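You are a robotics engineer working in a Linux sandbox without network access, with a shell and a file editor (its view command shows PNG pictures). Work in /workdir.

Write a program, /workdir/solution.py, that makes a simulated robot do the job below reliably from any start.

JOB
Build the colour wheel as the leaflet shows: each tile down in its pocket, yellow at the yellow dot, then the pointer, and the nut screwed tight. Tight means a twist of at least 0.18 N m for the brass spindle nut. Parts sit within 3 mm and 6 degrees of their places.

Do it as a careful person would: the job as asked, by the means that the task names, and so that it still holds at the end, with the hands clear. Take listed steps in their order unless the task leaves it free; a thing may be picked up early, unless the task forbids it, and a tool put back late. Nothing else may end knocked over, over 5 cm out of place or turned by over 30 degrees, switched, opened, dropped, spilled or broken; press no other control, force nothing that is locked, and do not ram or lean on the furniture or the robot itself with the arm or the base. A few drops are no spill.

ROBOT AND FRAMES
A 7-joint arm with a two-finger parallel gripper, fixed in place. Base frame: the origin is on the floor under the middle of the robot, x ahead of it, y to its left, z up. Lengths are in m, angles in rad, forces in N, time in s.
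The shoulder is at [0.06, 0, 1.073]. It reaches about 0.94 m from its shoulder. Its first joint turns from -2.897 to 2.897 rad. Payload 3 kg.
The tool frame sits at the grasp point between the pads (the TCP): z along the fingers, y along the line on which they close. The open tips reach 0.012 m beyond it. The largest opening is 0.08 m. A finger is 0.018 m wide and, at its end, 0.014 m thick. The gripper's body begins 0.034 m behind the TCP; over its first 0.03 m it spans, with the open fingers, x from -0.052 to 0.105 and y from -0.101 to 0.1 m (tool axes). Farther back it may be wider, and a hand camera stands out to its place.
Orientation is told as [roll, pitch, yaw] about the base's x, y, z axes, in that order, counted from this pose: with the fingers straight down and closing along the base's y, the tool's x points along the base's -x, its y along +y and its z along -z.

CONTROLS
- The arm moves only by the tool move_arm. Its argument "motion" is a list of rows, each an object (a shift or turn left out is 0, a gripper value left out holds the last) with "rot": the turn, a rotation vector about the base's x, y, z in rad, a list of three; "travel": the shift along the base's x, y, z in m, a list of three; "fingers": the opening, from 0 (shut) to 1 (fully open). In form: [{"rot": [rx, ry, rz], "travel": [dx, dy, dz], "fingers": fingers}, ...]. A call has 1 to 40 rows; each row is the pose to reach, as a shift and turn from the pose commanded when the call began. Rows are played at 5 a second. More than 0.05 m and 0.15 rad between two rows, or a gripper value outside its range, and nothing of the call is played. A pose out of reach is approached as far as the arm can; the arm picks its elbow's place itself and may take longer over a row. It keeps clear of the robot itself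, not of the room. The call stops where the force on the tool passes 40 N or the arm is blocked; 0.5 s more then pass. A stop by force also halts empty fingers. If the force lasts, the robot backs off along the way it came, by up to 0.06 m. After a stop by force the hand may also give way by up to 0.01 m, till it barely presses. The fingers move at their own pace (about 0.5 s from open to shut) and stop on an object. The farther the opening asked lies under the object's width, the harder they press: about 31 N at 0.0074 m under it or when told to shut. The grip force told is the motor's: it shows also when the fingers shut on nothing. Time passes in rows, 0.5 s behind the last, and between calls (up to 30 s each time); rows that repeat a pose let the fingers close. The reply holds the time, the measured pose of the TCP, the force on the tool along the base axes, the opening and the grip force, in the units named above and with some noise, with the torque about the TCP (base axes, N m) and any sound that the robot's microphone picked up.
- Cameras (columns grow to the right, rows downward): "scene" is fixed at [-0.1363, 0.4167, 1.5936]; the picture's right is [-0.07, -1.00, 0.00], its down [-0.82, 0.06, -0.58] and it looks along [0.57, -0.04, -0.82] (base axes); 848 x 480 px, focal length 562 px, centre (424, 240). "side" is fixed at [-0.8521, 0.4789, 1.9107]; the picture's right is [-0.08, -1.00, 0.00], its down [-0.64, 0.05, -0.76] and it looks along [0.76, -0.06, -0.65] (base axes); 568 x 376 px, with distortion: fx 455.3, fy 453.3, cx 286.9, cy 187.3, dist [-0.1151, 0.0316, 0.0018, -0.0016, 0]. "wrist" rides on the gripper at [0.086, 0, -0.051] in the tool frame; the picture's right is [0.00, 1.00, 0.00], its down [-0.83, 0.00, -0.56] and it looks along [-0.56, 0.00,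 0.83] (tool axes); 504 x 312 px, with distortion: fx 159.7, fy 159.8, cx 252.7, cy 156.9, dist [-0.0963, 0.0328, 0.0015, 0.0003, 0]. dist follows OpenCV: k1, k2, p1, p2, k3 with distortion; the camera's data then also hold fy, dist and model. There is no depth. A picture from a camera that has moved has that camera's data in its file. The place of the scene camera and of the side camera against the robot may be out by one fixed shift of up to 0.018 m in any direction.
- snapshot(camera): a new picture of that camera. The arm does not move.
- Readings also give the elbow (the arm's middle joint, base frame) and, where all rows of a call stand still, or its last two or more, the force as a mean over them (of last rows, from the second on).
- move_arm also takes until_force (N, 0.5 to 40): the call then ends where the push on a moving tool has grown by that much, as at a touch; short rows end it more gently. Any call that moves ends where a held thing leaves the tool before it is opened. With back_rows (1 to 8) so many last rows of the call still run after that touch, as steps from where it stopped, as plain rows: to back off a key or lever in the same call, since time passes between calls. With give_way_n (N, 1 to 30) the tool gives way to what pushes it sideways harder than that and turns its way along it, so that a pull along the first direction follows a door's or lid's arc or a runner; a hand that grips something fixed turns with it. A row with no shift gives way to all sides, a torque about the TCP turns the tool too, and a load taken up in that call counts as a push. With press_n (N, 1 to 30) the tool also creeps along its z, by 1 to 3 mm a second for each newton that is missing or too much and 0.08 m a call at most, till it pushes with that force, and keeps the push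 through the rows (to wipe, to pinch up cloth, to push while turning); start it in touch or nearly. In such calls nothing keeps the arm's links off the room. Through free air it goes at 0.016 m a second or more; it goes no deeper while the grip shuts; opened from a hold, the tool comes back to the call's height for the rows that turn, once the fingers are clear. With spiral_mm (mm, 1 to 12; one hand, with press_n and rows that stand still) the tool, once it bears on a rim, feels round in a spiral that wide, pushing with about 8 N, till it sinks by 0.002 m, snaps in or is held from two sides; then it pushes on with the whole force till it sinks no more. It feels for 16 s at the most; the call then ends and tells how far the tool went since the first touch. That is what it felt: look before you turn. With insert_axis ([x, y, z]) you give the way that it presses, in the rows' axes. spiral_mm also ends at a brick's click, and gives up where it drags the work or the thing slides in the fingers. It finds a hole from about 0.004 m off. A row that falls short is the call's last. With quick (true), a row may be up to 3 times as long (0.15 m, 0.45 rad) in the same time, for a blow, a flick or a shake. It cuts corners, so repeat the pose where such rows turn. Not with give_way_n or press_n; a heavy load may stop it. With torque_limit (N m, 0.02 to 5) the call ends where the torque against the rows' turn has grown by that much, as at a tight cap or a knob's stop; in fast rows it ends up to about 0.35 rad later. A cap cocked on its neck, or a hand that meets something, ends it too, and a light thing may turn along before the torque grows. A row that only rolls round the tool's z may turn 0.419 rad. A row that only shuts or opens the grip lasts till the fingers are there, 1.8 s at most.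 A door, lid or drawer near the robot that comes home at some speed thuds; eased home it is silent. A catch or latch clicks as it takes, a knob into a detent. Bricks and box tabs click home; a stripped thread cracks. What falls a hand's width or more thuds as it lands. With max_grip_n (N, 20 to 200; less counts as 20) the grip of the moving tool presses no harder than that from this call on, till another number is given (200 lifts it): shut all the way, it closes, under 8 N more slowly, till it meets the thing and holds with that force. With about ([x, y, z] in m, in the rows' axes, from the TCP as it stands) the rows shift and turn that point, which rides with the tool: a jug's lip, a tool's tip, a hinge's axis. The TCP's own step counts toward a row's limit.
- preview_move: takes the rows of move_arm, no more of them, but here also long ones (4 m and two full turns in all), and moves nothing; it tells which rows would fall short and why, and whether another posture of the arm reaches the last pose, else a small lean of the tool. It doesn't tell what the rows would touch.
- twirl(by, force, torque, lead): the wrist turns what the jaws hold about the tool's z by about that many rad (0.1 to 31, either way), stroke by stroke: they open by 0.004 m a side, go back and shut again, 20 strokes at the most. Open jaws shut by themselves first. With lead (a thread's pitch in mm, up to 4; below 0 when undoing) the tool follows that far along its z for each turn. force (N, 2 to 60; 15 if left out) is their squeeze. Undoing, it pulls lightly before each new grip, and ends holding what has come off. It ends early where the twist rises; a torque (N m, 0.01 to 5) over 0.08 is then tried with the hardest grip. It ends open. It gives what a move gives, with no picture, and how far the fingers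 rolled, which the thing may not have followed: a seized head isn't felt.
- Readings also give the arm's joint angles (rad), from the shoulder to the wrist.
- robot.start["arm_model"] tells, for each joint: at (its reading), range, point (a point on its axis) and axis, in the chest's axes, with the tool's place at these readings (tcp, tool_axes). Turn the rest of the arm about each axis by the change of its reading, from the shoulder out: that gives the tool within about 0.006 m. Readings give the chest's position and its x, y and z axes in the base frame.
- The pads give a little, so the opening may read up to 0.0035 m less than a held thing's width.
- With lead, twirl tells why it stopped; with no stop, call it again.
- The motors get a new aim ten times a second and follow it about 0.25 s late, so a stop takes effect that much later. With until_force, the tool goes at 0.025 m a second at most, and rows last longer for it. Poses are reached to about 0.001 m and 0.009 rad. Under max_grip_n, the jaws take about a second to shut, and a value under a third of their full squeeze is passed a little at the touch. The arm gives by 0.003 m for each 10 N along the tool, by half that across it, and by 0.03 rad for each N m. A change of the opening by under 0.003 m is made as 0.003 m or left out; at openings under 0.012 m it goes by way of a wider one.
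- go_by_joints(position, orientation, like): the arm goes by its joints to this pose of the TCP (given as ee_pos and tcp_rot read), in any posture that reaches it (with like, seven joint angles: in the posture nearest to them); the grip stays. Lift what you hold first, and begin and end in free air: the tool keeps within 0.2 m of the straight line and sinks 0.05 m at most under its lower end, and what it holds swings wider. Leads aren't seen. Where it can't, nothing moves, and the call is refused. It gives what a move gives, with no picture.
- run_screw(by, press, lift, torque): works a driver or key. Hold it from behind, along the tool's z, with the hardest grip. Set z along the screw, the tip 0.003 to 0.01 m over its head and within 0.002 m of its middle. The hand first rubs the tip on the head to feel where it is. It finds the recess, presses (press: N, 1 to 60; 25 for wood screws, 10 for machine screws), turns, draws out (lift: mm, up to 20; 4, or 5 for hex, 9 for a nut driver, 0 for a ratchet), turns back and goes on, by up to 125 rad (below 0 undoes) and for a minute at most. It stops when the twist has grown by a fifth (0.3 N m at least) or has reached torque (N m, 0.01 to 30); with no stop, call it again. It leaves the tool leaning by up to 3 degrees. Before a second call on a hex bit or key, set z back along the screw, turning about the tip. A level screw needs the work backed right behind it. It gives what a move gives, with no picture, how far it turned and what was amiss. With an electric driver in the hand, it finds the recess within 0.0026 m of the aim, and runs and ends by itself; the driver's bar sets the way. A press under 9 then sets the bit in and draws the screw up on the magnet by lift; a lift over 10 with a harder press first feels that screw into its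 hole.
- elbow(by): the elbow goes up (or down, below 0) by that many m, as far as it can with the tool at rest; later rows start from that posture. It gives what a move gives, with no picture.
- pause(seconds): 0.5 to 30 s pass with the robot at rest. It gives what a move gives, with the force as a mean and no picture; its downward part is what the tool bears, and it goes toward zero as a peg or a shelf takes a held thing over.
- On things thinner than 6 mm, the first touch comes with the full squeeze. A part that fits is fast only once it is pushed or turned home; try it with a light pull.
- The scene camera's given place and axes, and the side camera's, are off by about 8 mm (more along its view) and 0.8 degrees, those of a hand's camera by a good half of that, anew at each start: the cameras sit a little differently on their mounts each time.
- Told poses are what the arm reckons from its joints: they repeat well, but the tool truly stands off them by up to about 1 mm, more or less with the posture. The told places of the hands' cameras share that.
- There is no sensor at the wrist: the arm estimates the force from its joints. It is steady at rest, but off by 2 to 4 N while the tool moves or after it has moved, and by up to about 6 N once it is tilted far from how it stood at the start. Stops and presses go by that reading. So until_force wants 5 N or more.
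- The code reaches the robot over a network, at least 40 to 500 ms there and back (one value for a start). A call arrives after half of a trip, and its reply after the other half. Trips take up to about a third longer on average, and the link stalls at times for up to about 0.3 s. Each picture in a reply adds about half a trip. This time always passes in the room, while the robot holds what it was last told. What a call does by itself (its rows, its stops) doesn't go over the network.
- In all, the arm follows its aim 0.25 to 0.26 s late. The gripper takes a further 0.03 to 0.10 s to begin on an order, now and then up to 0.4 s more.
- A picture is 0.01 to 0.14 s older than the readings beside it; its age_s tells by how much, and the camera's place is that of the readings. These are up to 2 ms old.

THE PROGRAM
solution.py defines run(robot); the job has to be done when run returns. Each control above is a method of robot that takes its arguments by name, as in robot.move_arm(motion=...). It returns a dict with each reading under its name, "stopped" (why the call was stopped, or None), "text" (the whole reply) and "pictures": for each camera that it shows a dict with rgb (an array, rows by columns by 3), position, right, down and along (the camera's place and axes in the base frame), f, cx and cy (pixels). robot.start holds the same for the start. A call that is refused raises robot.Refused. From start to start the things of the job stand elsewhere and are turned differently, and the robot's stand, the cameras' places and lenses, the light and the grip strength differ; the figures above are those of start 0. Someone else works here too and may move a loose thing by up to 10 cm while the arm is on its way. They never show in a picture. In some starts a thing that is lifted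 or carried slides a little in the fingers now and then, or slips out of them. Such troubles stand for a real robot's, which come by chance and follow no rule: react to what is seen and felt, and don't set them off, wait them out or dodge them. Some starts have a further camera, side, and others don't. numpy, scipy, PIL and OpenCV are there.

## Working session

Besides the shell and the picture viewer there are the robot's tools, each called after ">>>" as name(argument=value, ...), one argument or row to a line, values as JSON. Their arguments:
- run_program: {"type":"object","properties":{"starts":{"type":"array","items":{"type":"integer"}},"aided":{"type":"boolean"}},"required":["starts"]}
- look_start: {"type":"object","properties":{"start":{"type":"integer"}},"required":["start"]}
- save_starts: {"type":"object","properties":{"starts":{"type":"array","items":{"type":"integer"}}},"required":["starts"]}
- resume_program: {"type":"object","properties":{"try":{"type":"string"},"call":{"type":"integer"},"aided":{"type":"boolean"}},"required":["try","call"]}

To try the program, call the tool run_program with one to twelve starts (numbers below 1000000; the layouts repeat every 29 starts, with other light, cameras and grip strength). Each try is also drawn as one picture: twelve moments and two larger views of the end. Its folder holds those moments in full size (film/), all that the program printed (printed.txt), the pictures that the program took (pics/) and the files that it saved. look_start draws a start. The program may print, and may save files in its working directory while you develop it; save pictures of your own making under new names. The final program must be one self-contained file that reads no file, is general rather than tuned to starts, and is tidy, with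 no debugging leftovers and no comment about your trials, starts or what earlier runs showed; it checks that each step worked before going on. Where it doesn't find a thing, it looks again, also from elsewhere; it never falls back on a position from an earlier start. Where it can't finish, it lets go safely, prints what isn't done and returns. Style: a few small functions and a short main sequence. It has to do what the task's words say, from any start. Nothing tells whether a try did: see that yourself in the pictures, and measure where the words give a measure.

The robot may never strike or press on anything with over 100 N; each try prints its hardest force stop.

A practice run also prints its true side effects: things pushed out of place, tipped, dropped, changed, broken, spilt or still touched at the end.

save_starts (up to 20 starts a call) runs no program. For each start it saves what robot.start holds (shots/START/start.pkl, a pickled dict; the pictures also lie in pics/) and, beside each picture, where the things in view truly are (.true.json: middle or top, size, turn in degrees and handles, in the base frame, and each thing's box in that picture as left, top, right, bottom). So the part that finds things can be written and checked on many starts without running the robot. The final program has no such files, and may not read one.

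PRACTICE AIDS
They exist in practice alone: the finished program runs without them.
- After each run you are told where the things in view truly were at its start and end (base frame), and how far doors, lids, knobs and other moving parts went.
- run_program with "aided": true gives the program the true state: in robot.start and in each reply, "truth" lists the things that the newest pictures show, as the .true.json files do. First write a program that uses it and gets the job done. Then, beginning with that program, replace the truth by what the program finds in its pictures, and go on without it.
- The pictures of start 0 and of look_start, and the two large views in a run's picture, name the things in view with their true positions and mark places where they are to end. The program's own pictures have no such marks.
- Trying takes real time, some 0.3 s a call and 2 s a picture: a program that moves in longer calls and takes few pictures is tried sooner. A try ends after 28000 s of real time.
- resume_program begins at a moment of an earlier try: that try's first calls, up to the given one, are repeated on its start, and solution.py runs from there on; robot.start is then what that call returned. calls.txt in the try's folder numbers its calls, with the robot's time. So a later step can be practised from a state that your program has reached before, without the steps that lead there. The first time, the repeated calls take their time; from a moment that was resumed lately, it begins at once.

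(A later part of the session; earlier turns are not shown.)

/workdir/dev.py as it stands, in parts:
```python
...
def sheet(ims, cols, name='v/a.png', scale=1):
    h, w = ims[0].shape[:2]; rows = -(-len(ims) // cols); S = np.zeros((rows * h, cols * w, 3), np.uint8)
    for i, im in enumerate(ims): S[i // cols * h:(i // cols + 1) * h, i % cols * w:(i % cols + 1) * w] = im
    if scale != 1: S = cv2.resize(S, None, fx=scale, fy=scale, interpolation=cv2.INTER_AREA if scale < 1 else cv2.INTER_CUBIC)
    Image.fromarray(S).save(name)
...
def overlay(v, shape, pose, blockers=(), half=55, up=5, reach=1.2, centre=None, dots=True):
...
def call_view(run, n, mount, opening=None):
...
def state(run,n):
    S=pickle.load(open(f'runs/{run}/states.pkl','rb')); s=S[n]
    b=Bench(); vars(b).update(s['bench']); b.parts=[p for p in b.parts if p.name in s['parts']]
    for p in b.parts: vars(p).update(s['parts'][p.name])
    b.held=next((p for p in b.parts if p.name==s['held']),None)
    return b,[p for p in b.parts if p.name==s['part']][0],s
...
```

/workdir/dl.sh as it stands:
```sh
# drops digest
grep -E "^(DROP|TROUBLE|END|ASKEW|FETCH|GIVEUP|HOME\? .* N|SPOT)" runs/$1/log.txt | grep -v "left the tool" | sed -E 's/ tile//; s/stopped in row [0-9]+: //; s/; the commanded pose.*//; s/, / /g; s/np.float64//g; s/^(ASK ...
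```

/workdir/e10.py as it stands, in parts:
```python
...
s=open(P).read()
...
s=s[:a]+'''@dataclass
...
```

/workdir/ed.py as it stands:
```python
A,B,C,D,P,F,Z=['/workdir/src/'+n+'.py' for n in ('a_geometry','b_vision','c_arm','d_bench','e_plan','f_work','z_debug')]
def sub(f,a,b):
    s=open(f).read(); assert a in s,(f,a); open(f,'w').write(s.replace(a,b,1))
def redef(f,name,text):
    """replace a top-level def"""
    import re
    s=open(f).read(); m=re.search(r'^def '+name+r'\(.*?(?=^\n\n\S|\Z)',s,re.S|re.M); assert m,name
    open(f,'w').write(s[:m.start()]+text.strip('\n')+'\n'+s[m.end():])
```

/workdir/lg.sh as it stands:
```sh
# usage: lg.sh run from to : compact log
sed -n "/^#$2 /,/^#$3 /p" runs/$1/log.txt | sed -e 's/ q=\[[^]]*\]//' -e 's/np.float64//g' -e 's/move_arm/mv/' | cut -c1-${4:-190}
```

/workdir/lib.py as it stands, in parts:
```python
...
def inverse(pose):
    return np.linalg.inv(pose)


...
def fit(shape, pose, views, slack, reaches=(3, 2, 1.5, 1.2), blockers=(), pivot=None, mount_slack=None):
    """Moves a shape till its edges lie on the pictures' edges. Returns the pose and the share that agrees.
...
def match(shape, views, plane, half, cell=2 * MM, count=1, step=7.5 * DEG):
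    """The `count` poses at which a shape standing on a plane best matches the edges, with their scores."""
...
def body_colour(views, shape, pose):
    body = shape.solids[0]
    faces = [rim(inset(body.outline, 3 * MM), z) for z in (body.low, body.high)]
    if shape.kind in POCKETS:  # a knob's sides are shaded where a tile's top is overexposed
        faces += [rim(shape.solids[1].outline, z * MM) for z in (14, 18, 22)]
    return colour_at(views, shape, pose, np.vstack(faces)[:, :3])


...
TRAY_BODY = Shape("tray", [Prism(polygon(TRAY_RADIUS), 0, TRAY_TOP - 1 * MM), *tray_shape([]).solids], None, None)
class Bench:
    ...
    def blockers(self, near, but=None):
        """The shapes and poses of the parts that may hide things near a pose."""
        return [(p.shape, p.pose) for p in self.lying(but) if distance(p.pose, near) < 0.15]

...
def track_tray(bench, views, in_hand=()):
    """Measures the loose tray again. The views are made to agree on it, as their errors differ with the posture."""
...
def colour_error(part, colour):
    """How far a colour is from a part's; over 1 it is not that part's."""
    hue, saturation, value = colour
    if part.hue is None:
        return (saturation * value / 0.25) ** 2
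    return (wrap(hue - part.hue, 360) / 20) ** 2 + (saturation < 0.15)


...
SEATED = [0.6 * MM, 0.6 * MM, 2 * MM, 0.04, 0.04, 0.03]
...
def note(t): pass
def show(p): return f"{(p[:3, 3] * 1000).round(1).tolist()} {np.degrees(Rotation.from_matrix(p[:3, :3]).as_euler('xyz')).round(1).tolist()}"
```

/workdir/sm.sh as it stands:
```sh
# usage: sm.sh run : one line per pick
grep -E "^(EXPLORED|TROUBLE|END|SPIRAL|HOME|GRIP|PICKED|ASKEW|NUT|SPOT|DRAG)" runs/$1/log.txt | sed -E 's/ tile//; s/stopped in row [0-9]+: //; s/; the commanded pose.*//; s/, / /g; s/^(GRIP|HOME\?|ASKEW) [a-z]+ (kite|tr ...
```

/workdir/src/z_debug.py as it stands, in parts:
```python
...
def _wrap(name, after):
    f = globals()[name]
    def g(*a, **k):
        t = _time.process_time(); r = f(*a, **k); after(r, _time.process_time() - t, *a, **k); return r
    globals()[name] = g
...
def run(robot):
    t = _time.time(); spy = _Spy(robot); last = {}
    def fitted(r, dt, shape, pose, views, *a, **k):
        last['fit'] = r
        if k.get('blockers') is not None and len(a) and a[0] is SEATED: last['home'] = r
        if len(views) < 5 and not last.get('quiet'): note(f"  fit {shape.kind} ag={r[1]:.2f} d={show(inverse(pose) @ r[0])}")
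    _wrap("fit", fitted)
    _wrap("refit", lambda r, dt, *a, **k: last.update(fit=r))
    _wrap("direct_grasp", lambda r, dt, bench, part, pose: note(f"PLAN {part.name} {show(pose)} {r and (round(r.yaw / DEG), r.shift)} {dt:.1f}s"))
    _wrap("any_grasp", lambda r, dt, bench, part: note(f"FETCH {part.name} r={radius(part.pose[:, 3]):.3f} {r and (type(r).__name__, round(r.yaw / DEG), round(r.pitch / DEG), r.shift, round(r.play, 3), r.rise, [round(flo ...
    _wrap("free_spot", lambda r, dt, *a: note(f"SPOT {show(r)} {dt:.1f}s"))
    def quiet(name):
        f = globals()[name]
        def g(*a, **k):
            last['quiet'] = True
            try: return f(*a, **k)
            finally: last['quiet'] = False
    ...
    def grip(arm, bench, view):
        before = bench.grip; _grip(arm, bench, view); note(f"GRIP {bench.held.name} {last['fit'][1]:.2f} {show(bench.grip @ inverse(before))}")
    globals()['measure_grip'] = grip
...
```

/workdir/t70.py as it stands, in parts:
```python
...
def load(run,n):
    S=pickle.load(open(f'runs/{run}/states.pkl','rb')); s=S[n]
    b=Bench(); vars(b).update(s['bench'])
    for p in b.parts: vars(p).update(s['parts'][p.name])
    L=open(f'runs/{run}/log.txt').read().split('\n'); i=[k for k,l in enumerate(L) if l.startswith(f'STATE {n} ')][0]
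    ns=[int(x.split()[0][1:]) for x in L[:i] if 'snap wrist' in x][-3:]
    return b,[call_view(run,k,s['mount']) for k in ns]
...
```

```bash
cd /workdir; for r in 35 38 39 40 42 43 44 49; do echo "== $r"; grep -E -B0 "^(HOME\? .* N|GRIP|SPIRAL|TROUBLE|NUT|ASKEW)" runs/025_start$r/log.txt | sed -E 's/ tile//; s/stopped in row [0-9]+: //; s/; the commanded pose.*//; s/, / /g; s/it sank and bears again or is held from two sides/ok/' | awk '/^GRIP/{g=$0; s=""; next} /^SPIRAL/{s="sp"; next} {if(g!=""){printf "\n%s %s | ", g, s; g=""}; printf "%s | ", $0}' | sed -E 's/(HOME\?|ASKEW|TROUBLE the) [a-z]+ (kite|triangle|ring)/\1/g' | cut -c1-330; echo; done
```

```text
== 35

GRIP blue kite 0.53 [-0.4 0.2 -0.0] [0.0 0.0 0.3]  | -- | 
GRIP yellow kite 0.34 [0.3 0.5 -0.3] [-0.0 -0.2 0.8]  | -- | 
GRIP red kite 0.39 [0.8 -0.3 -0.3] [0.0 -0.5 -0.4]  | -- | 
GRIP violet triangle 0.60 [-0.5 0.7 -0.5] [-0.0 0.5 0.3]  | -- | 
GRIP green triangle 0.57 [0.2 0.0 -0.6] [0.0 -0.3 0.5]  | -- | -- | 
GRIP orange triangle 0.60 [0.5 0.3 -0.9] [-0.0 -0.5 -0.0]  | -- | 
GRIP orange ring 0.29 [0.9 -0.2 0.1] [0.0 -0.1 0.6]  | -- | 
GRIP green ring 0.60 [0.5 0.2 -0.3] [0.0 0.0 -0.3]  | -- | 
GRIP yellow ring 0.81 [0.1 -0.2 -0.0] [0.0 0.8 0.2]  | -- | -- | 
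GRIP violet ring 0.40 [-1.2 -0.3 2.5] [0.0 0.6 -0.3]  | -- | 
GRIP red ring 0.34 [0.1 -0.3 -0.6] [0.0 -0.5 3.2]  | -- | -- | HOME? N 0.45 [0.0 0.3 0.3] [-0.7 -0.4 -0.6] | TROUBLE the does not seem to sit right | -- | HOME? N 0.52 [0.4 0.1 0.1] [-1.7 0.1 -0.3] | -- | ASKEW [-54.3 -76.7 21.7] [-0.6 -1.9 -125.0] 13s | -- | 
GRIP red ring 0.41 [-0.5 0.4 -0.4] [-0.0 -0.4 0.1]  | -- | -- | HOME? N 0.47 [0.4 -0.6 -0.1] [1.0 1.8 0.1] | TROUBLE the does not seem to sit right | -- | HOME? N 0.48 [0.4 0.7 1.3] [-1.0 -1.3 -2.3] | ASKEW [-49.8 -87.7 28.5] [-0.1 -0.4 -125.3] 12s | -- | 
GRIP blue ring 0.60 [-0.2 -0.7 0.1] [-0.0 -0.1 0.2]  | -- | -- | HOME? N 0.45 [0.1 -0.4 0.6] [1.6 -1.3 -0.9] | TROUBLE the does not seem to sit right | -- | HOME? N 0.81 [0.0 2.0 4.6] [9.0 1.3 0.2] | -- | ASKEW [-48.7 79.5 26.8] [10.5 1.7 120.0] 11s | -- | 
GRIP blue ring 0.53 [0.1 0.1 -0.7] [0.0 -0.4 0.0]  | -- | -- | HOME? N 0.64 [-0.2 -0.6 3.1] [6.0 0.7 0.1] | TROUBLE the does not seem to sit right | -- | HOME? N 0.81 [0.0 0.9 4.0] [8.6 1.6 -0.2] | -- | ASKEW [-47.7 80.2 26.2] [9.6 1.4 119.7] 9s | -- | 
GRIP blue ring 0.61 [0.5 0.1 -0.5] [0.0 -0.7 -0.4]  | -- | -- | HOME? N 0.35 [0.3 -0.5 2.6] [-1.6 1.6 -1.6] | TROUBLE the does not seem to sit right | -- | 
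GRIP red ring 0.70 [0.0 0.1 -0.2] [0.0 -0.6 0.1]  | -- | -- | HOME? N 0.54 [-0.4 -0.6 1.9] [2.4 -1.7 0.4] | TROUBLE the does not seem to sit right | -- | HOME? N 0.58 [-0.3 0.7 1.6] [-0.1 -0.0 1.7] | -- | ASKEW [-42.4 -82.9 26.5] [8.1 0.3 -116.9] 10s | -- | HOME? N 0.55 [0.9 0.3 -2.8] [0.8 2.5 -0.6] | -- | ASKEW [-52.9 76.5 26.3
GRIP blue ring 0.62 [0.5 -0.1 -0.7] [-0.0 -0.6 0.2]  | -- | 
GRIP red ring 0.54 [-0.1 0.2 -0.1] [0.0 -0.7 0.3]  | -- | 
GRIP indigo ring 0.57 [0.7 0.2 -0.8] [0.0 -0.5 -0.5]  | -- | 
GRIP magenta ring 0.59 [0.3 -0.3 -1.1] [0.0 2.4 -0.6]  | -- | -- | 
GRIP teal ring 0.55 [1.7 -0.1 -0.6] [0.0 -0.7 -0.5]  | -- | TROUBLE the has moved | -- | 
GRIP vermilion ring 0.56 [0.3 0.2 -0.3] [0.0 -0.4 -0.7]  | -- | 
GRIP amber ring 0.66 [0.3 -0.0 -0.4] [-0.0 -0.5 0.6]  | -- | 
GRIP lime ring 0.80 [0.2 0.3 0.4] [-0.1 0.3 -0.1]  | -- | 
GRIP pointer 0.36 [-0.2 0.2 -0.3] [-0.0 -0.6 0.8]  | -- | 
GRIP nut 0.42 [0.3 0.2 -0.2] [0.0 -0.1 2.5]  | -- | NUT twist 0.03 z=0.8309 | -- | NUT twist 0.06 z=0.8282 | -- | NUT twist 0.31 z=0.8274 | 

== 38

GRIP blue kite 0.38 [-0.3 0.6 -0.3] [-0.0 -0.3 0.7]  | -- | 
GRIP yellow kite 0.43 [-0.1 -0.5 -0.6] [0.0 -0.4 -1.4]  | -- | HOME? N 0.73 [-0.4 -0.0 0.5] [0.7 0.3 -0.1] | TROUBLE the does not seem to sit right | -- | 
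GRIP red kite 0.33 [-0.5 0.0 -0.3] [0.0 -0.7 -0.2]  | -- | 
GRIP green triangle 0.61 [0.3 -0.1 -1.0] [-0.0 -0.7 0.3]  | -- | 
GRIP violet triangle 0.29 [0.0 -0.2 -0.6] [0.0 1.5 0.2]  | -- | 
GRIP orange triangle 0.24 [-0.1 0.1 -0.1] [-0.0 -0.8 0.1]  | -- | 
GRIP orange ring 0.63 [-0.3 -0.5 -0.6] [0.0 0.5 -0.4]  | -- | -- | 
GRIP yellow ring 0.61 [-0.6 -0.3 -0.1] [0.0 -0.6 -0.0]  | -- | 
GRIP green ring 0.55 [0.8 -0.4 -0.3] [-0.0 -0.4 0.3]  | -- | 
GRIP violet ring 0.50 [0.1 0.1 -0.4] [-0.0 1.2 0.4]  | -- | -- | 
GRIP blue ring 0.59 [0.4 0.5 -0.8] [-0.0 -0.7 0.3]  | -- | 
GRIP red ring 0.46 [0.8 0.2 -0.5] [-0.0 -0.9 0.5]  | -- | 
GRIP indigo ring 0.55 [0.8 -0.0 -0.6] [-0.0 -0.7 0.6]  | -- | 
GRIP magenta ring 0.29 [-0.6 -0.5 2.5] [0.0 -0.5 -0.7]  | -- | 
GRIP teal ring 0.75 [0.4 0.8 -0.4] [-0.0 -0.6 0.4]  | -- | 
GRIP vermilion ring 0.27 [0.9 0.5 -0.3] [-0.0 -0.8 0.5]  | -- | 
GRIP lime ring 0.69 [1.5 0.2 -1.1] [-0.0 -0.3 0.4]  | -- | -- | 
GRIP amber ring 0.75 [-0.1 -0.3 -0.8] [0.0 -1.2 -0.2]  | -- | 
GRIP pointer 0.27 [1.4 0.3 -1.3] [-0.0 0.3 -0.4]  | -- | -- | 
GRIP nut 0.15 [-0.1 0.2 -0.9] [0.0 -0.0 1.6]  | -- | NUT twist -0.08 z=0.8310 | -- | NUT twist -0.08 z=0.8278 | -- | NUT twist 0.31 z=0.8267 | 

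== 39

GRIP blue kite 0.35 [-0.1 0.1 0.3] [0.0 -0.1 5.9]  | -- | 
GRIP yellow kite 0.42 [0.5 0.3 -0.6] [-0.0 -0.2 0.8]  | -- | -- | 
GRIP red kite 0.29 [0.3 0.5 0.1] [-0.0 -0.0 -0.7]  | -- | 
GRIP green triangle 0.37 [0.9 -0.6 -0.5] [0.0 -0.5 0.2]  | -- | 
GRIP orange triangle 0.37 [1.7 -0.8 1.5] [0.0 0.6 -0.3]  | -- | -- | HOME? N 0.55 [0.3 0.3 1.8] [1.1 1.7 -1.8] | TROUBLE the does not seem to sit right | -- | HOME? N 0.59 [0.2 0.1 1.0] [2.1 3.2 -1.1] | ASKEW [31.9 -39.4 27.0] [5.0 -7.5 -60.5] 13s | -- | 
GRIP orange triangle 0.38 [-0.2 0.1 -0.4] [-0.0 0.2 0.5]  | -- | 
GRIP violet triangle 0.39 [-0.5 0.6 -0.6] [-0.0 0.3 0.5]  | -- | -- | HOME? N 0.88 [0.1 0.1 -0.8] [0.4 -0.5 -0.9] | TROUBLE the does not seem to sit right | -- | 
GRIP orange ring 0.59 [-0.9 0.2 -0.7] [0.0 -0.1 0.2]  | -- | 
GRIP green ring 0.65 [0.5 -0.5 0.1] [0.0 -0.3 -1.0]  | -- | -- | 
GRIP yellow ring 0.38 [0.8 -0.6 -0.5] [0.0 0.0 0.2]  | -- | -- | 
GRIP violet ring 0.32 [-0.7 -0.3 1.9] [-0.0 0.1 4.0]  | -- | HOME? N 0.66 [-0.4 -0.2 2.6] [-0.1 -4.2 0.8] | TROUBLE the does not seem to sit right | -- | HOME? N 0.84 [1.7 0.0 3.2] [0.1 -9.9 -1.2] | -- | ASKEW None 24s | -- | TROUBLE the was not found | -- | HOME? N 0.83 [1.7 -0.1 3.2] [-0.4 -9.6 -0.5] | -- | ASKEW None 24s | --
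GRIP blue ring 0.29 [0.5 -0.3 -0.7] [0.0 -0.4 0.3]  | -- | 
GRIP red ring 0.92 [1.1 0.9 5.0] [0.0 -0.4 -2.6]  | -- | HOME? N 0.83 [1.7 -0.0 3.4] [-0.3 -9.6 -0.7] | -- | TROUBLE the was not found | -- | HOME? N 0.84 [1.8 0.1 3.3] [-0.2 -10.0 -0.9] | -- | ASKEW None 24s | -- | TROUBLE the was not found | -- | HOME? N 0.77 [1.7 0.1 3.3] [-0.3 -9.6 -0.7] | -- | ASKEW None 24s | -- | TROUBLE 

== 40
TROUBLE the has moved | -- | TROUBLE the has moved | -- | 
GRIP blue kite 0.43 [0.2 -0.0 -0.3] [0.0 0.1 0.2]  | -- | 
GRIP yellow kite 0.41 [-0.2 -0.2 -0.7] [0.0 -0.2 -0.5]  | -- | 
GRIP red kite 0.40 [0.0 0.2 -0.5] [-0.0 0.0 0.0]  | -- | 
GRIP violet triangle 0.23 [0.5 0.2 0.0] [0.0 -1.2 -0.1]  | -- | 
GRIP green triangle 0.59 [0.5 0.2 -0.9] [-0.0 0.8 -0.2]  | -- | 
GRIP orange triangle 0.56 [-0.2 0.0 -0.5] [0.0 -0.8 -0.1]  | -- | 
GRIP orange ring 0.58 [0.5 -0.7 -0.6] [0.0 0.0 -1.1]  | -- | 
GRIP yellow ring 0.61 [-1.0 -0.4 1.8] [-0.0 0.3 -0.0]  | -- | 
GRIP green ring 0.64 [0.6 0.2 -0.6] [-0.0 -0.2 0.5]  | -- | 
GRIP blue ring 0.59 [0.5 0.3 -0.7] [-0.0 2.6 0.1]  | -- | -- | 
GRIP violet ring 0.79 [-0.1 0.6 -0.4] [-0.0 -0.7 -0.8]  | -- | 
GRIP red ring 0.56 [0.6 0.1 -0.9] [0.0 -0.2 -0.2]  | -- | 
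GRIP indigo ring 0.69 [0.5 0.3 -0.5] [0.0 -0.3 -0.8]  | -- | 
GRIP magenta ring 0.63 [0.7 -0.1 -1.8] [0.3 2.5 1.8]  | -- | -- | HOME? N 0.56 [0.4 0.6 -0.1] [0.1 -1.1 1.3] | TROUBLE the does not seem to sit right | -- | 
GRIP vermilion ring 0.62 [0.8 0.2 -0.3] [-0.0 -0.6 0.1]  | -- | -- | 
GRIP teal ring 0.72 [1.6 -0.1 -0.9] [-0.0 -0.1 0.3]  | -- | -- | HOME? N 0.66 [-0.3 0.2 -0.1] [-0.6 0.1 0.1] | TROUBLE the does not seem to sit right | -- | 
GRIP lime ring 0.70 [0.8 -0.8 -0.9] [0.0 -0.1 0.2]  | -- | -- | 
GRIP amber ring 0.68 [0.4 -0.5 -0.4] [0.0 -0.1 -0.3]  | -- | -- | 
GRIP pointer 0.32 [-0.4 0.2 -0.3] [-0.0 0.0 0.9]  | -- | 
GRIP nut 0.26 [0.4 0.3 -0.2] [-0.0 -0.2 0.5]  | -- | NUT twist -0.11 z=0.8301 | -- | NUT twist -0.04 z=0.8273 | -- | NUT twist 0.31 z=0.8267 | 

== 42
TROUBLE the has moved | -- | 
GRIP blue kite 0.66 [-0.0 -0.0 -0.6] [-0.0 -0.1 0.9]  | -- | 
GRIP yellow kite 0.52 [0.0 0.0 -0.5] [-0.0 -0.2 0.3]  | -- | 
GRIP red kite 0.40 [0.2 0.3 -0.5] [-0.0 -0.2 -1.0]  | -- | 
GRIP violet triangle 0.35 [0.2 -0.4 -0.7] [0.0 1.0 0.2]  | -- | 
GRIP green triangle 0.62 [-0.5 0.6 -1.4] [-0.0 -0.8 0.2]  | -- | 
GRIP orange triangle 0.30 [0.2 0.0 -0.2] [0.0 -0.7 -0.2]  | -- | 
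GRIP orange ring 0.61 [0.4 0.0 -0.4] [0.0 -0.2 0.1]  | -- | 
GRIP yellow ring 0.61 [-0.2 0.2 -0.5] [-0.0 -0.0 -2.9]  | -- | 
GRIP green ring 0.35 [0.3 -0.3 -0.4] [0.0 -0.2 -0.4]  | -- | -- | 
GRIP blue ring 0.62 [-0.6 0.3 -0.8] [-0.0 -0.1 -0.2]  | -- | 
GRIP violet ring 0.59 [0.2 0.2 -0.1] [-0.0 -0.5 -0.0]  | -- | TROUBLE the has moved | -- | 
GRIP red ring 0.26 [1.1 -0.4 -0.3] [0.0 0.1 0.4]  | -- | 
GRIP indigo ring 0.71 [0.5 -0.1 -1.2] [-0.0 -0.7 0.6]  | -- | 
GRIP magenta ring 0.32 [-0.1 1.0 -0.3] [-0.0 0.4 0.5]  | -- | 
GRIP vermilion ring 0.81 [1.3 -0.2 1.9] [0.0 -1.1 -0.2]  | -- | 
GRIP lime ring 0.75 [-0.0 0.1 -0.5] [-0.0 -0.7 0.5]  | -- | TROUBLE the arm did not get there (the held thing left the tool | -- | 
GRIP amber ring 0.72 [1.3 -0.3 1.1] [0.0 -0.6 -0.3]  | -- | 
GRIP teal ring 0.72 [0.4 -0.3 -1.5] [0.0 -0.5 -0.2]  | -- | 
GRIP pointer 0.44 [0.1 0.4 0.4] [-0.0 -0.1 0.3]  | -- | 
GRIP nut 0.36 [0.8 0.3 -0.6] [0.0 -0.1 1.9]  | -- | NUT twist 0.07 z=0.8294 | -- | NUT twist 0.16 z=0.8255 | -- | NUT twist 0.12 z=0.8258 | -- | NUT twist 0.12 z=0.8259 | -- | NUT twist 0.14 z=0.8254 | -- | NUT twist 0.09 z=0.8254 | -- | TROUBLE the nut has not gone home | -- | NUT twist 0.13 z=0.8277 | -- | NUT twist 0.13 z=0.8
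GRIP violet triangle 0.33 [-0.8 -0.0 -0.8] [-0.0 2.0 0.5]  | -- | HOME? N 0.81 [0.3 -0.0 -1.3] [0.9 0.7 0.5] | -- | HOME? N 0.88 [-0.5 0.5 0.3] [1.1 0.0 -0.5] | -- | NUT twist -0.17 z=0.8284 | -- | NUT twist 0.31 z=0.8290 | 

== 43

GRIP blue kite 0.42 [0.2 0.1 -0.4] [-0.0 -0.3 0.9]  | -- | 
GRIP yellow kite 0.45 [-0.2 0.2 -0.4] [-0.0 0.4 0.2]  | -- | 
GRIP red kite 0.24 [0.8 0.4 -0.5] [-0.0 -0.3 -0.3]  | -- | 
GRIP violet triangle 0.50 [0.3 0.0 -0.9] [0.0 -0.6 0.1]  | -- | 
GRIP green triangle 0.57 [0.3 -0.4 -1.2] [0.0 -0.0 -0.4]  | -- | 
GRIP orange triangle 0.60 [-0.2 0.7 -0.9] [-0.0 -0.3 -0.0]  | -- | 
GRIP orange ring 0.58 [0.1 0.2 -0.4] [0.0 0.2 0.3]  | -- | -- | 
GRIP green ring 0.63 [0.1 0.0 -0.2] [-0.0 0.1 -0.3]  | -- | -- | 
GRIP yellow ring 0.58 [0.4 -0.2 -0.1] [0.0 -0.1 0.4]  | -- | 
GRIP violet ring 0.57 [0.5 -0.2 -0.8] [0.0 -0.1 -0.4]  | -- | 
GRIP blue ring 0.50 [0.5 0.2 -0.7] [-0.0 -0.4 -0.0]  | -- | 
GRIP red ring 0.60 [0.1 0.1 -1.0] [0.0 -0.0 -0.5]  | -- | -- | 
GRIP indigo ring 0.49 [0.3 0.1 -0.1] [0.0 -0.1 -0.5]  | -- | 
GRIP magenta ring 0.53 [0.1 -0.0 -0.4] [0.0 -0.1 0.7]  | -- | HOME? N 0.53 [0.7 0.2 1.5] [0.5 -0.9 0.4] | TROUBLE the does not seem to sit right | -- | 
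GRIP teal ring 0.73 [0.8 -0.3 -1.1] [0.0 -0.7 0.5]  | -- | 
GRIP vermilion ring 0.75 [0.5 0.7 -1.0] [-0.0 -1.0 -0.2]  | -- | 
GRIP lime ring 0.76 [0.5 0.0 -1.1] [0.0 -0.3 -0.0]  | -- | 
GRIP amber ring 0.69 [0.8 0.1 -0.5] [-0.0 -0.5 -0.6]  | -- | -- | 
GRIP pointer 0.27 [-0.9 -0.0 0.2] [0.0 0.2 0.9]  | -- | 
GRIP nut 0.28 [0.3 -0.1 -0.8] [-0.0 -0.1 2.0]  | -- | NUT twist -0.15 z=0.8287 | -- | NUT twist 0.11 z=0.8259 | -- | NUT twist 0.31 z=0.8254 | 

== 44

GRIP blue kite 0.39 [-0.0 1.2 -0.0] [-0.0 -0.4 0.6]  | -- | 
GRIP yellow kite 0.29 [-1.2 0.3 0.2] [-0.3 2.3 -0.5]  | -- | 
GRIP red kite 0.17 [0.4 0.1 -0.2] [0.0 2.6 -2.5]  | -- | 
GRIP violet triangle 0.38 [-0.3 -0.1 -0.7] [0.0 1.9 -0.1]  | -- | 
GRIP green triangle 0.26 [0.3 0.3 -0.3] [-0.0 -0.4 0.4]  | -- | 
GRIP orange triangle 0.27 [0.4 0.2 -0.2] [-0.0 -0.5 0.1]  | -- | 
GRIP orange ring 0.64 [-0.0 -0.7 -0.2] [-0.0 0.0 -0.7]  | -- | 
GRIP green ring 0.61 [0.7 0.4 0.1] [-0.0 -0.1 -0.2]  | -- | 
GRIP yellow ring 0.29 [0.6 -0.8 -0.6] [0.0 0.6 0.5]  | -- | -- | 
GRIP violet ring 0.57 [-1.6 0.2 2.1] [-0.0 -0.1 -0.4]  | -- | TROUBLE the is no longer where it was | -- | 
GRIP blue ring 0.54 [0.0 -0.2 -0.7] [0.0 -0.5 0.0]  | -- | 
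GRIP red ring 0.52 [0.6 0.6 -0.3] [-0.0 -0.7 0.9]  | -- | -- | 
GRIP indigo ring 0.50 [-0.1 -0.6 -0.3] [0.0 -0.7 0.2]  | -- | 
GRIP magenta ring 0.56 [-0.0 0.5 -0.5] [-0.0 0.5 1.2]  | -- | 
GRIP vermilion ring 0.73 [0.2 -0.2 -1.0] [-0.0 -0.1 0.9]  | -- | 
GRIP lime ring 0.66 [0.4 -0.2 0.2] [0.0 0.2 -0.1]  | -- | TROUBLE the has moved | -- | 
GRIP teal ring 0.75 [0.3 0.8 -0.4] [-0.0 -0.3 -0.6]  | -- | -- | 
GRIP amber ring 0.65 [0.2 -0.9 -0.8] [0.0 -0.2 -0.8]  | -- | 
GRIP pointer 0.34 [-0.9 0.3 -0.1] [-0.0 -0.0 1.3]  | -- | 
GRIP nut 0.31 [0.2 0.1 -0.3] [-0.0 -0.1 0.7]  | -- | NUT twist 0.00 z=0.8300 | -- | NUT twist 0.05 z=0.8274 | -- | NUT twist 0.31 z=0.8260 | 

== 49
TROUBLE the has moved | -- | TROUBLE the has moved | -- | 
GRIP blue kite 0.49 [-1.1 0.5 -0.4] [-0.0 -0.1 0.1]  | -- | 
GRIP yellow kite 0.35 [-0.4 0.1 0.2] [-0.0 0.0 -2.5]  | -- | -- | 
GRIP red kite 0.35 [-0.1 -0.7 -0.3] [0.0 -0.9 -1.1]  | -- | 
GRIP violet triangle 0.57 [-1.1 -0.1 -0.4] [0.0 1.5 -0.0]  | -- | 
GRIP green triangle 0.24 [0.8 0.2 -0.3] [-0.0 -0.9 -0.2]  | -- | 
GRIP orange triangle 0.30 [-0.8 -0.1 -0.8] [0.0 1.0 0.3]  | -- | 
GRIP orange ring 0.60 [0.4 -0.5 -0.3] [0.0 -0.3 0.0]  | -- | -- | 
GRIP yellow ring 0.31 [0.8 0.2 0.2] [-0.0 -0.4 0.5]  | -- | -- | 
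GRIP green ring 0.34 [0.3 -0.2 2.7] [-0.0 -0.0 1.6]  | -- | 
GRIP violet ring 0.60 [0.2 0.3 -0.3] [-0.0 -0.9 -2.9]  | -- | 
GRIP blue ring 0.60 [0.5 -0.0 -0.2] [-0.0 0.3 -0.3]  | -- | 
GRIP red ring 0.55 [0.3 0.1 -0.3] [0.0 -0.7 1.6]  | -- | -- | 
GRIP indigo ring 0.67 [0.5 0.4 1.6] [-0.0 -1.5 0.1]  | -- | 
GRIP magenta ring 0.53 [-0.4 0.2 0.4] [-0.0 0.3 -1.1]  | -- | 
GRIP vermilion ring 0.70 [0.5 -0.1 -1.3] [0.0 -1.1 -1.2]  | -- | 
GRIP lime ring 0.76 [0.3 0.3 -0.1] [-0.0 -0.8 0.0]  | -- | -- | 
GRIP teal ring 0.83 [-0.1 -0.5 0.1] [0.0 -0.6 0.2]  | -- | 
GRIP amber ring 0.79 [1.0 -0.7 -0.4] [-0.0 -0.4 -0.7]  | -- | -- | 
GRIP pointer 0.33 [-1.1 0.6 -0.1] [-0.0 -0.2 0.7]  | -- | TROUBLE the arm did not get there (the held thing left the tool | -- | 
GRIP nut 0.28 [0.4 0.2 -0.1] [-0.0 -0.1 0.7]  | -- | NUT twist 0.05 z=0.8309 | -- | NUT twist -0.01 z=0.8285 | -- | NUT twist 0.16 z=0.8277 | -- | NUT twist 0.31 z=0.8296 | 
```

```bash
cd /workdir; python3 - <<'E'
from ed import *
sub(Z,'''    _wrap("refit", lambda r, dt, *a, **k: last.update(fit=r))
''','''    _wrap("refit", lambda r, dt, *a, **k: last.setdefault('refits', []).append(r))
''')
sub(Z,'''        before = bench.grip; _grip(arm, bench, view); note(f"GRIP {bench.held.name} {last['fit'][1]:.2f} {show(bench.grip @ inverse(before))}")''',
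'''        before = bench.grip; last['refits'] = []; last['quiet'] = True; _grip(arm, bench, view); last['quiet'] = False
        note(f"GRIP {bench.held.name} {last['refits'][0][1]:.2f}/{max(r[1] for r in last['refits']):.2f} {show(bench.grip @ inverse(before))}")''')
E
cat > t85.py <<'E'
from dev import *
import re
def home_cases(run):
    L=open(f'runs/{run}/log.txt').read().split('\n'); S=pickle.load(open(f'runs/{run}/states.pkl','rb'))
    for i,l in enumerate(L):
        if 'snap wrist' in l: n=int(l.split()[0][1:])
        if l.startswith('HOME?') and i+1<len(L) and L[i+1].startswith('TROUBLE') and 'sit right' in L[i+1]:
            k=min(k for k in S if k>=n); b,_,s=state(run,k); name=re.match(r'HOME\? (.*?) [YN] ',l)[1]
            yield n,b,[p for p in b.parts if p.name==name][0],call_view(run,n,s['mount']),l
if __name__=='__main__':
  ims=[]
  for r in (38,39,40,43,35):
    for n,b,part,v,l in home_cases(f'025_start{r}'):
        track_tray(b,[v]); seat=b.tray@part.seat
        pose,ag=fit(part.shape,seat,[v],SEATED,blockers=b.blockers(seat,part)+[(TRAY_BODY,b.tray)])
        c=body_colour([v],part.shape,pose)
        print(r,n,l[6:40],round(ag,2),c.round(2),round(colour_error(part,c),2))
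        ims.append(overlay(v,part.shape,pose,b.blockers(seat,part)+[(TRAY_BODY,b.tray)],half=45,up=4))
  sheet(ims,4)
E
rm -f v/a.png; python3 t85.py
```

```text
38 76 yellow kite tile N 0.73 [-0.4, -0. 0.69 [48.63  0.81  0.46] 0.14
39 135 orange triangle tile N 0.55 [0.3,  0.54 [17.4   0.72  0.71] 0.05
39 219 violet triangle tile N 0.88 [0.1,  0.88 [297.74   0.51   0.4 ] 1.07
39 294 violet ring tile N 0.66 [-0.4, -0. 0.66 [2.9625e+02 5.5000e-01 2.8000e-01] 0.93
40 303 magenta ring tile N 0.56 [0.4, 0.6 0.57 [318.63   0.53   0.6 ] 0.14
40 347 teal ring tile N 0.66 [-0.3, 0.2,  0.74 [182.53   0.63   0.29] 0.01
43 291 magenta ring tile N 0.53 [0.7, 0.2 0.53 [337.59   0.61   0.51] 0.34
35 227 red ring tile N 0.45 [0.0, 0.3, 0. 0.46 [356.94   0.73   0.84] 0.01
35 265 red ring tile N 0.47 [0.4, -0.6, - 0.46 [356.97   0.62   0.76] 0.01
35 323 blue ring tile N 0.45 [0.1, -0.4,  0.5 [221.17   0.65   0.83] 0.07
35 361 blue ring tile N 0.64 [-0.2, -0.6, 0.67 [217.4    0.73   0.83] 0.0
35 401 blue ring tile N 0.35 [0.3, -0.5,  0.79 [214.91   0.76   0.85] 0.0
35 418 red ring tile N 0.54 [-0.4, -0.6,  0.51 [358.21   0.46   0.71] 0.0
```

View /workdir/v/a.png

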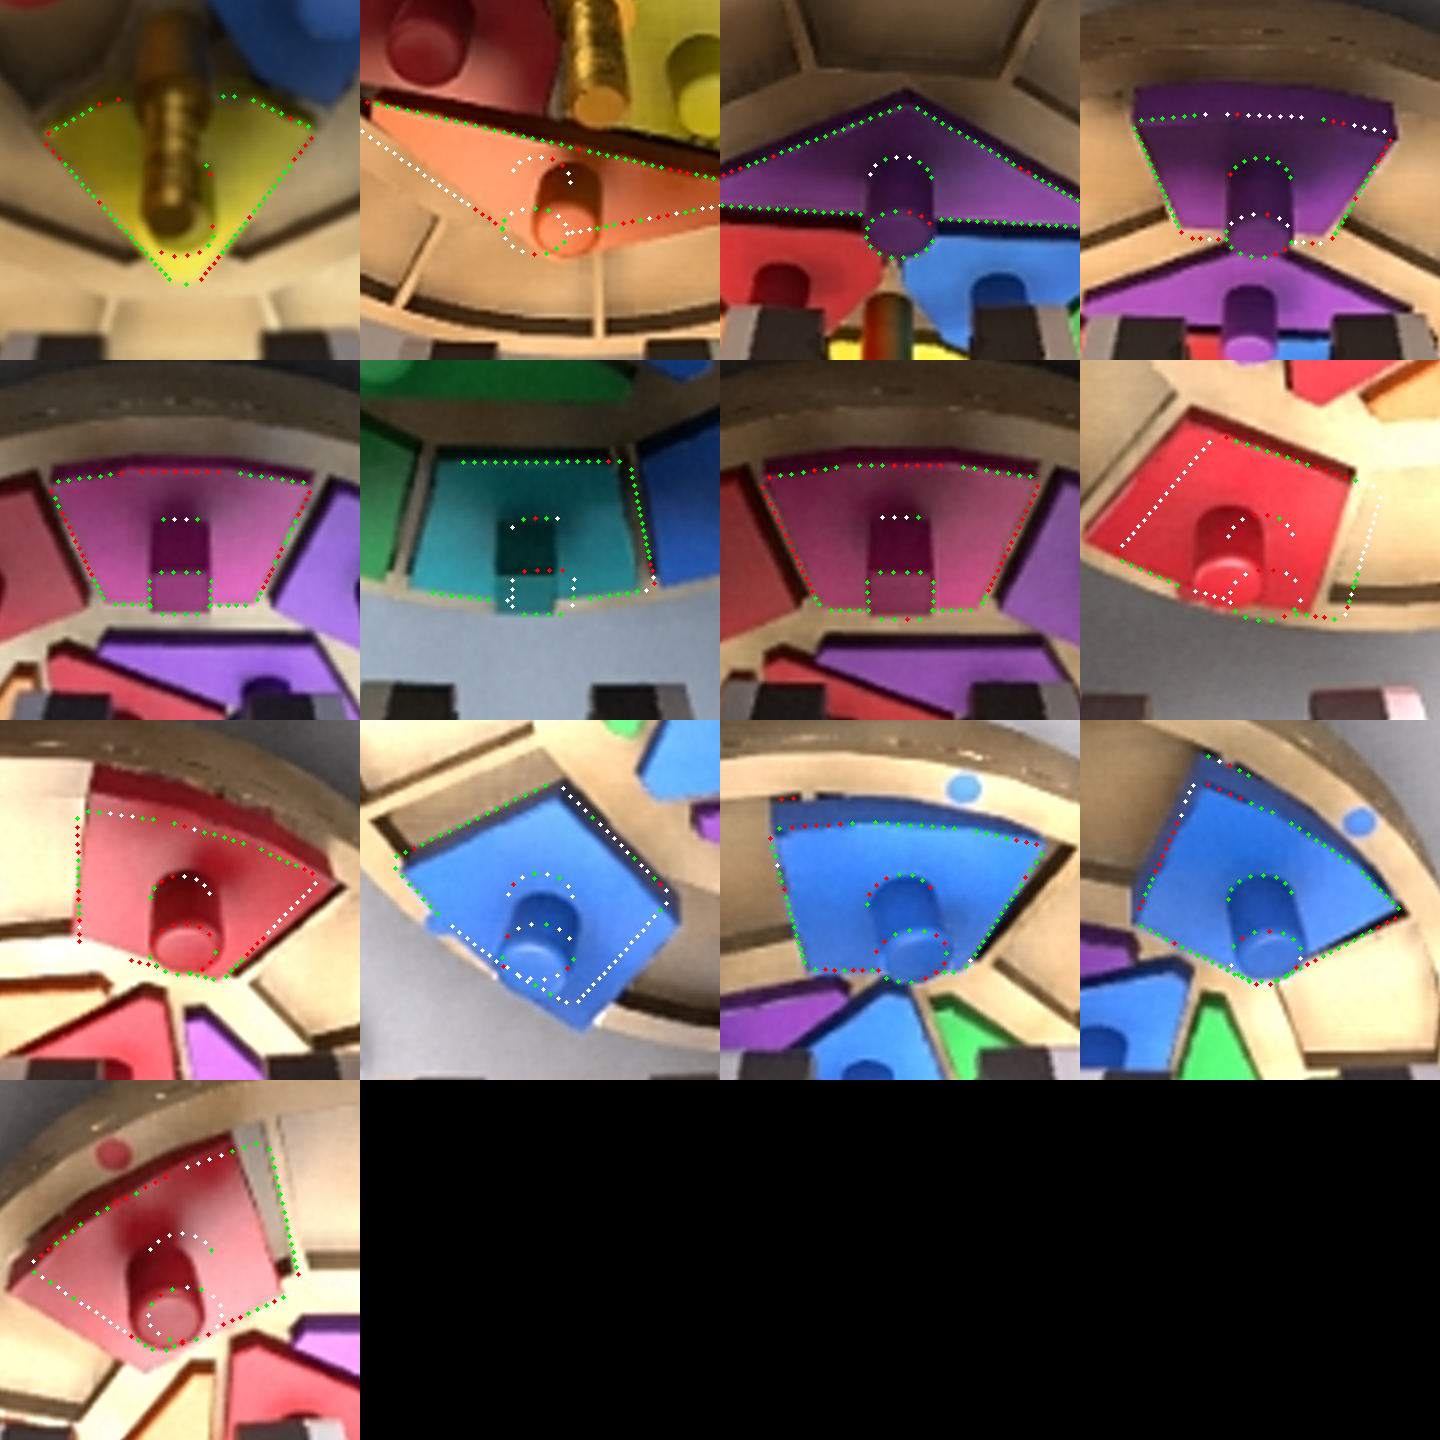

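```bash
cd /workdir; sh lg.sh 025_start35 214 228 175 | grep -v "fit ring" | sed -E 's/ t=[0-9.]+//; s/stopped in row [0-9]+: //'; echo; grep -E "twirl|NUT|torque_limit|TROUBLE|fit tray" runs/025_start42/log.txt | sed -n '/twirl/,$p' | sed -E 's/ q=\[[^]]*\]//; s/ t=[0-9.]+//; s/ p=\[[^,]*, [^,]*, / z=[/; s/ r=\[[^]]*\]//; s/ \{.by[^}]*\}//; s/move_arm 20 \{[^}]*\}/tw/' | cut -c1-210 | head -34
```

```text
#214 mv 1  p=[0.3294, 0.7286, 0.7672] r=[-0.002, -0.002, 2.503] F=[2.8, 0.0, 1.0] Tz=-0.02 w=0.013  
#215 mv 4  p=[0.3293, 0.7283, 0.8262] r=[0.0, -0.002, 2.503] F=[2.5, -0.1, -1.5] Tz=0.1 w=0.013  
PICKED red ring tile [20.0, 0.0] 0.028 w=0.013
#216 mv 16  p=[0.445, 0.379, 0.829] r=[0.004, 0.0, 2.505] F=[2.7, 1.1, -1.9] Tz=0.0 w=0.013  
#217 mv 13  p=[0.4448, 0.379, 0.8291] r=[0.002, 0.0, 0.705] F=[3.2, 0.2, -0.7] Tz=0.19 w=0.013  
#218 mv 12  p=[0.4448, 0.3785, 0.8293] r=[-0.003, -0.005, -0.969] F=[2.6, 1.2, -2.5] Tz=-0.18 w=0.013  
#219 mv 8  p=[0.5672, 0.239, 0.829] r=[-0.002, -0.005, -0.974] F=[2.9, -1.0, -1.6] Tz=-0.01 w=0.013  
SLOWROUTE 5s
#220 snap wrist
GRIP red ring tile 0.34 [0.1, -0.3, -0.6] [0.0, -0.5, 3.2]
  fit tray ag=1.00 d=[-0.0, -0.4, -0.3] [0.0, 0.0, -0.1]
  fit tray ag=1.00 d=[-0.0, -0.0, -0.0] [0.0, 0.0, -0.0]
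#221 mv 1  p=[0.5674, 0.2389, 0.8253] r=[0.002, 0.007, -0.918] F=[1.7, -1.1, -0.6] Tz=0.12 w=0.013  
#222 mv 2  p=[0.5681, 0.2389, 0.7995] r=[0.002, 0.007, -0.918] F=[2.0, -0.8, -0.7] Tz=0.03 w=0.013  
#223 mv 4  p=[0.5682, 0.2386, 0.7948] r=[0.005, 0.007, -0.92] F=[-1.7, -2.4, 4.4] Tz=-0.03 w=0.013  
SPIRAL it sank and bears again, or is held from two sides; the commanded pose is now the measured one
#224 mv 5 {'press_n': 8, 'spiral_mm': 3} p=[0.5644, 0.235, 0.789] r=[0.002, 0.005, -0.902] F=[2.9, 0.2, -1.8] Tz=0.11 w=0.013 STOP it sank and bears 
#225 mv 1  p=[0.5644, 0.235, 0.789] r=[0.002, 0.005, -0.902] F=[2.4, 0.0, -1.6] Tz=0.09 w=0.023  
#226 mv 3  p=[0.5646, 0.2348, 0.8292] r=[0.003, 0.005, -0.904] F=[1.3, 0.8, -1.5] Tz=-0.03 w=0.023  
#227 snap wrist
  fit tray ag=0.84 d=[-2.0, -1.3, 0.2] [0.0, 0.0, 1.9]
  fit tray ag=0.85 d=[-0.0, -0.0, -0.0] [0.0, 0.0, 0.1]
HOME? red ring tile N 0.45 [0.0, 0.3, 0.3] [-0.7, -0.4, -0.6]
TROUBLE the red ring tile does not seem to sit right
#228 mv 2  p=[0.5647, 0.2348, 0.8646] r=[0.002, 0.005, -0.902] F=[2.1, 0.8, -1.1] Tz=-0.09 w=0.023  

#495 twirl 0 z=[0.8304] F=[1.0, 0.1, 1.0] Tz=-0.1 w=0.0426  {'fingers rolled': 19.199, 'strokes': 7}
#498 tw z=[0.8294] F=[0.0, 1.1, 0.9] Tz=0.08 w=0.0276  
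NUT twist 0.07 z=0.8294
#500 twirl 0 z=[0.8255] F=[0.9, 1.3, 1.2] Tz=-0.07 w=0.0426 STOP the twist at the wrist rose to the torque asked for {'fingers rolled': 18.082, 'strokes': 8}
#503 tw z=[0.8256] F=[1.3, 0.1, 1.2] Tz=0.15 w=0.0291  
NUT twist 0.16 z=0.8255
#505 twirl 0 z=[0.8259] F=[1.6, 1.1, 0.1] Tz=-0.01 w=0.0448 STOP the twist at the wrist rose to the torque asked for {'fingers rolled': 1.693, 'strokes': 3}
#508 tw z=[0.8259] F=[1.9, 1.5, 1.8] Tz=0.25 w=0.0291  
NUT twist 0.12 z=0.8258
#510 twirl 0 z=[0.826] F=[2.1, 1.5, -0.1] Tz=-0.04 w=0.0456 STOP the twist at the wrist rose to the torque asked for {'fingers rolled': 2.374, 'strokes': 3}
#513 tw z=[0.8259] F=[0.6, 2.7, 1.1] Tz=0.17 w=0.0291  
NUT twist 0.12 z=0.8259
#515 twirl 0 z=[0.8254] F=[0.5, 0.2, 1.2] Tz=-0.09 w=0.0456 STOP the twist at the wrist rose to the torque asked for {'fingers rolled': 1.78, 'strokes': 3}
#518 tw z=[0.8254] F=[1.9, -0.5, 0.0] Tz=0.16 w=0.0291  
NUT twist 0.14 z=0.8254
#520 twirl 0 z=[0.8253] F=[1.2, 0.5, 2.2] Tz=0.08 w=0.0446 STOP the twist at the wrist rose to the torque asked for {'fingers rolled': 2.374, 'strokes': 3}
#523 tw z=[0.8254] F=[0.9, -0.1, 1.7] Tz=0.28 w=0.0291  
NUT twist 0.09 z=0.8254
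  fit tray ag=0.81 d=[-0.9, -0.4, 0.0] [0.0, 0.0, -0.7]
  fit tray ag=0.83 d=[0.2, 0.0, -0.1] [0.0, 0.0, -0.0]
  fit tray ag=0.80 d=[-0.0, 0.2, 0.0] [0.0, 0.0, 0.0]
  fit tray ag=0.86 d=[-0.3, -0.3, -0.1] [0.0, 0.0, 0.1]
TROUBLE the nut has not gone home
  fit tray ag=0.83 d=[-0.2, -0.0, -0.2] [0.0, 0.0, -0.1]
  fit tray ag=0.86 d=[-0.2, -0.2, 0.1] [0.0, 0.0, 0.1]
  fit tray ag=0.82 d=[-0.2, 0.1, 0.0] [0.0, 0.0, 0.0]
  fit tray ag=0.85 d=[0.3, 0.0, -0.1] [0.0, 0.0, -0.0]
  fit tray ag=0.82 d=[0.1, 0.1, 0.1] [0.0, 0.0, 0.0]
  fit tray ag=0.84 d=[0.5, -0.1, -0.1] [0.0, 0.0, -0.1]
  fit tray ag=0.85 d=[-0.2, 0.2, -0.1] [0.0, 0.0, 0.0]
  fit tray ag=0.89 d=[-0.1, -0.1, 0.1] [0.0, 0.0, 0.1]
#549 twirl 0 z=[0.8278] F=[1.0, 0.8, 0.9] Tz=-0.08 w=0.0445 STOP the twist at the wrist rose to the torque asked for {'fingers rolled': 5.096, 'strokes': 7}
#552 tw z=[0.8277] F=[3.1, -0.4, 0.9] Tz=0.14 w=0.0291  
NUT twist 0.13 z=0.8277
```

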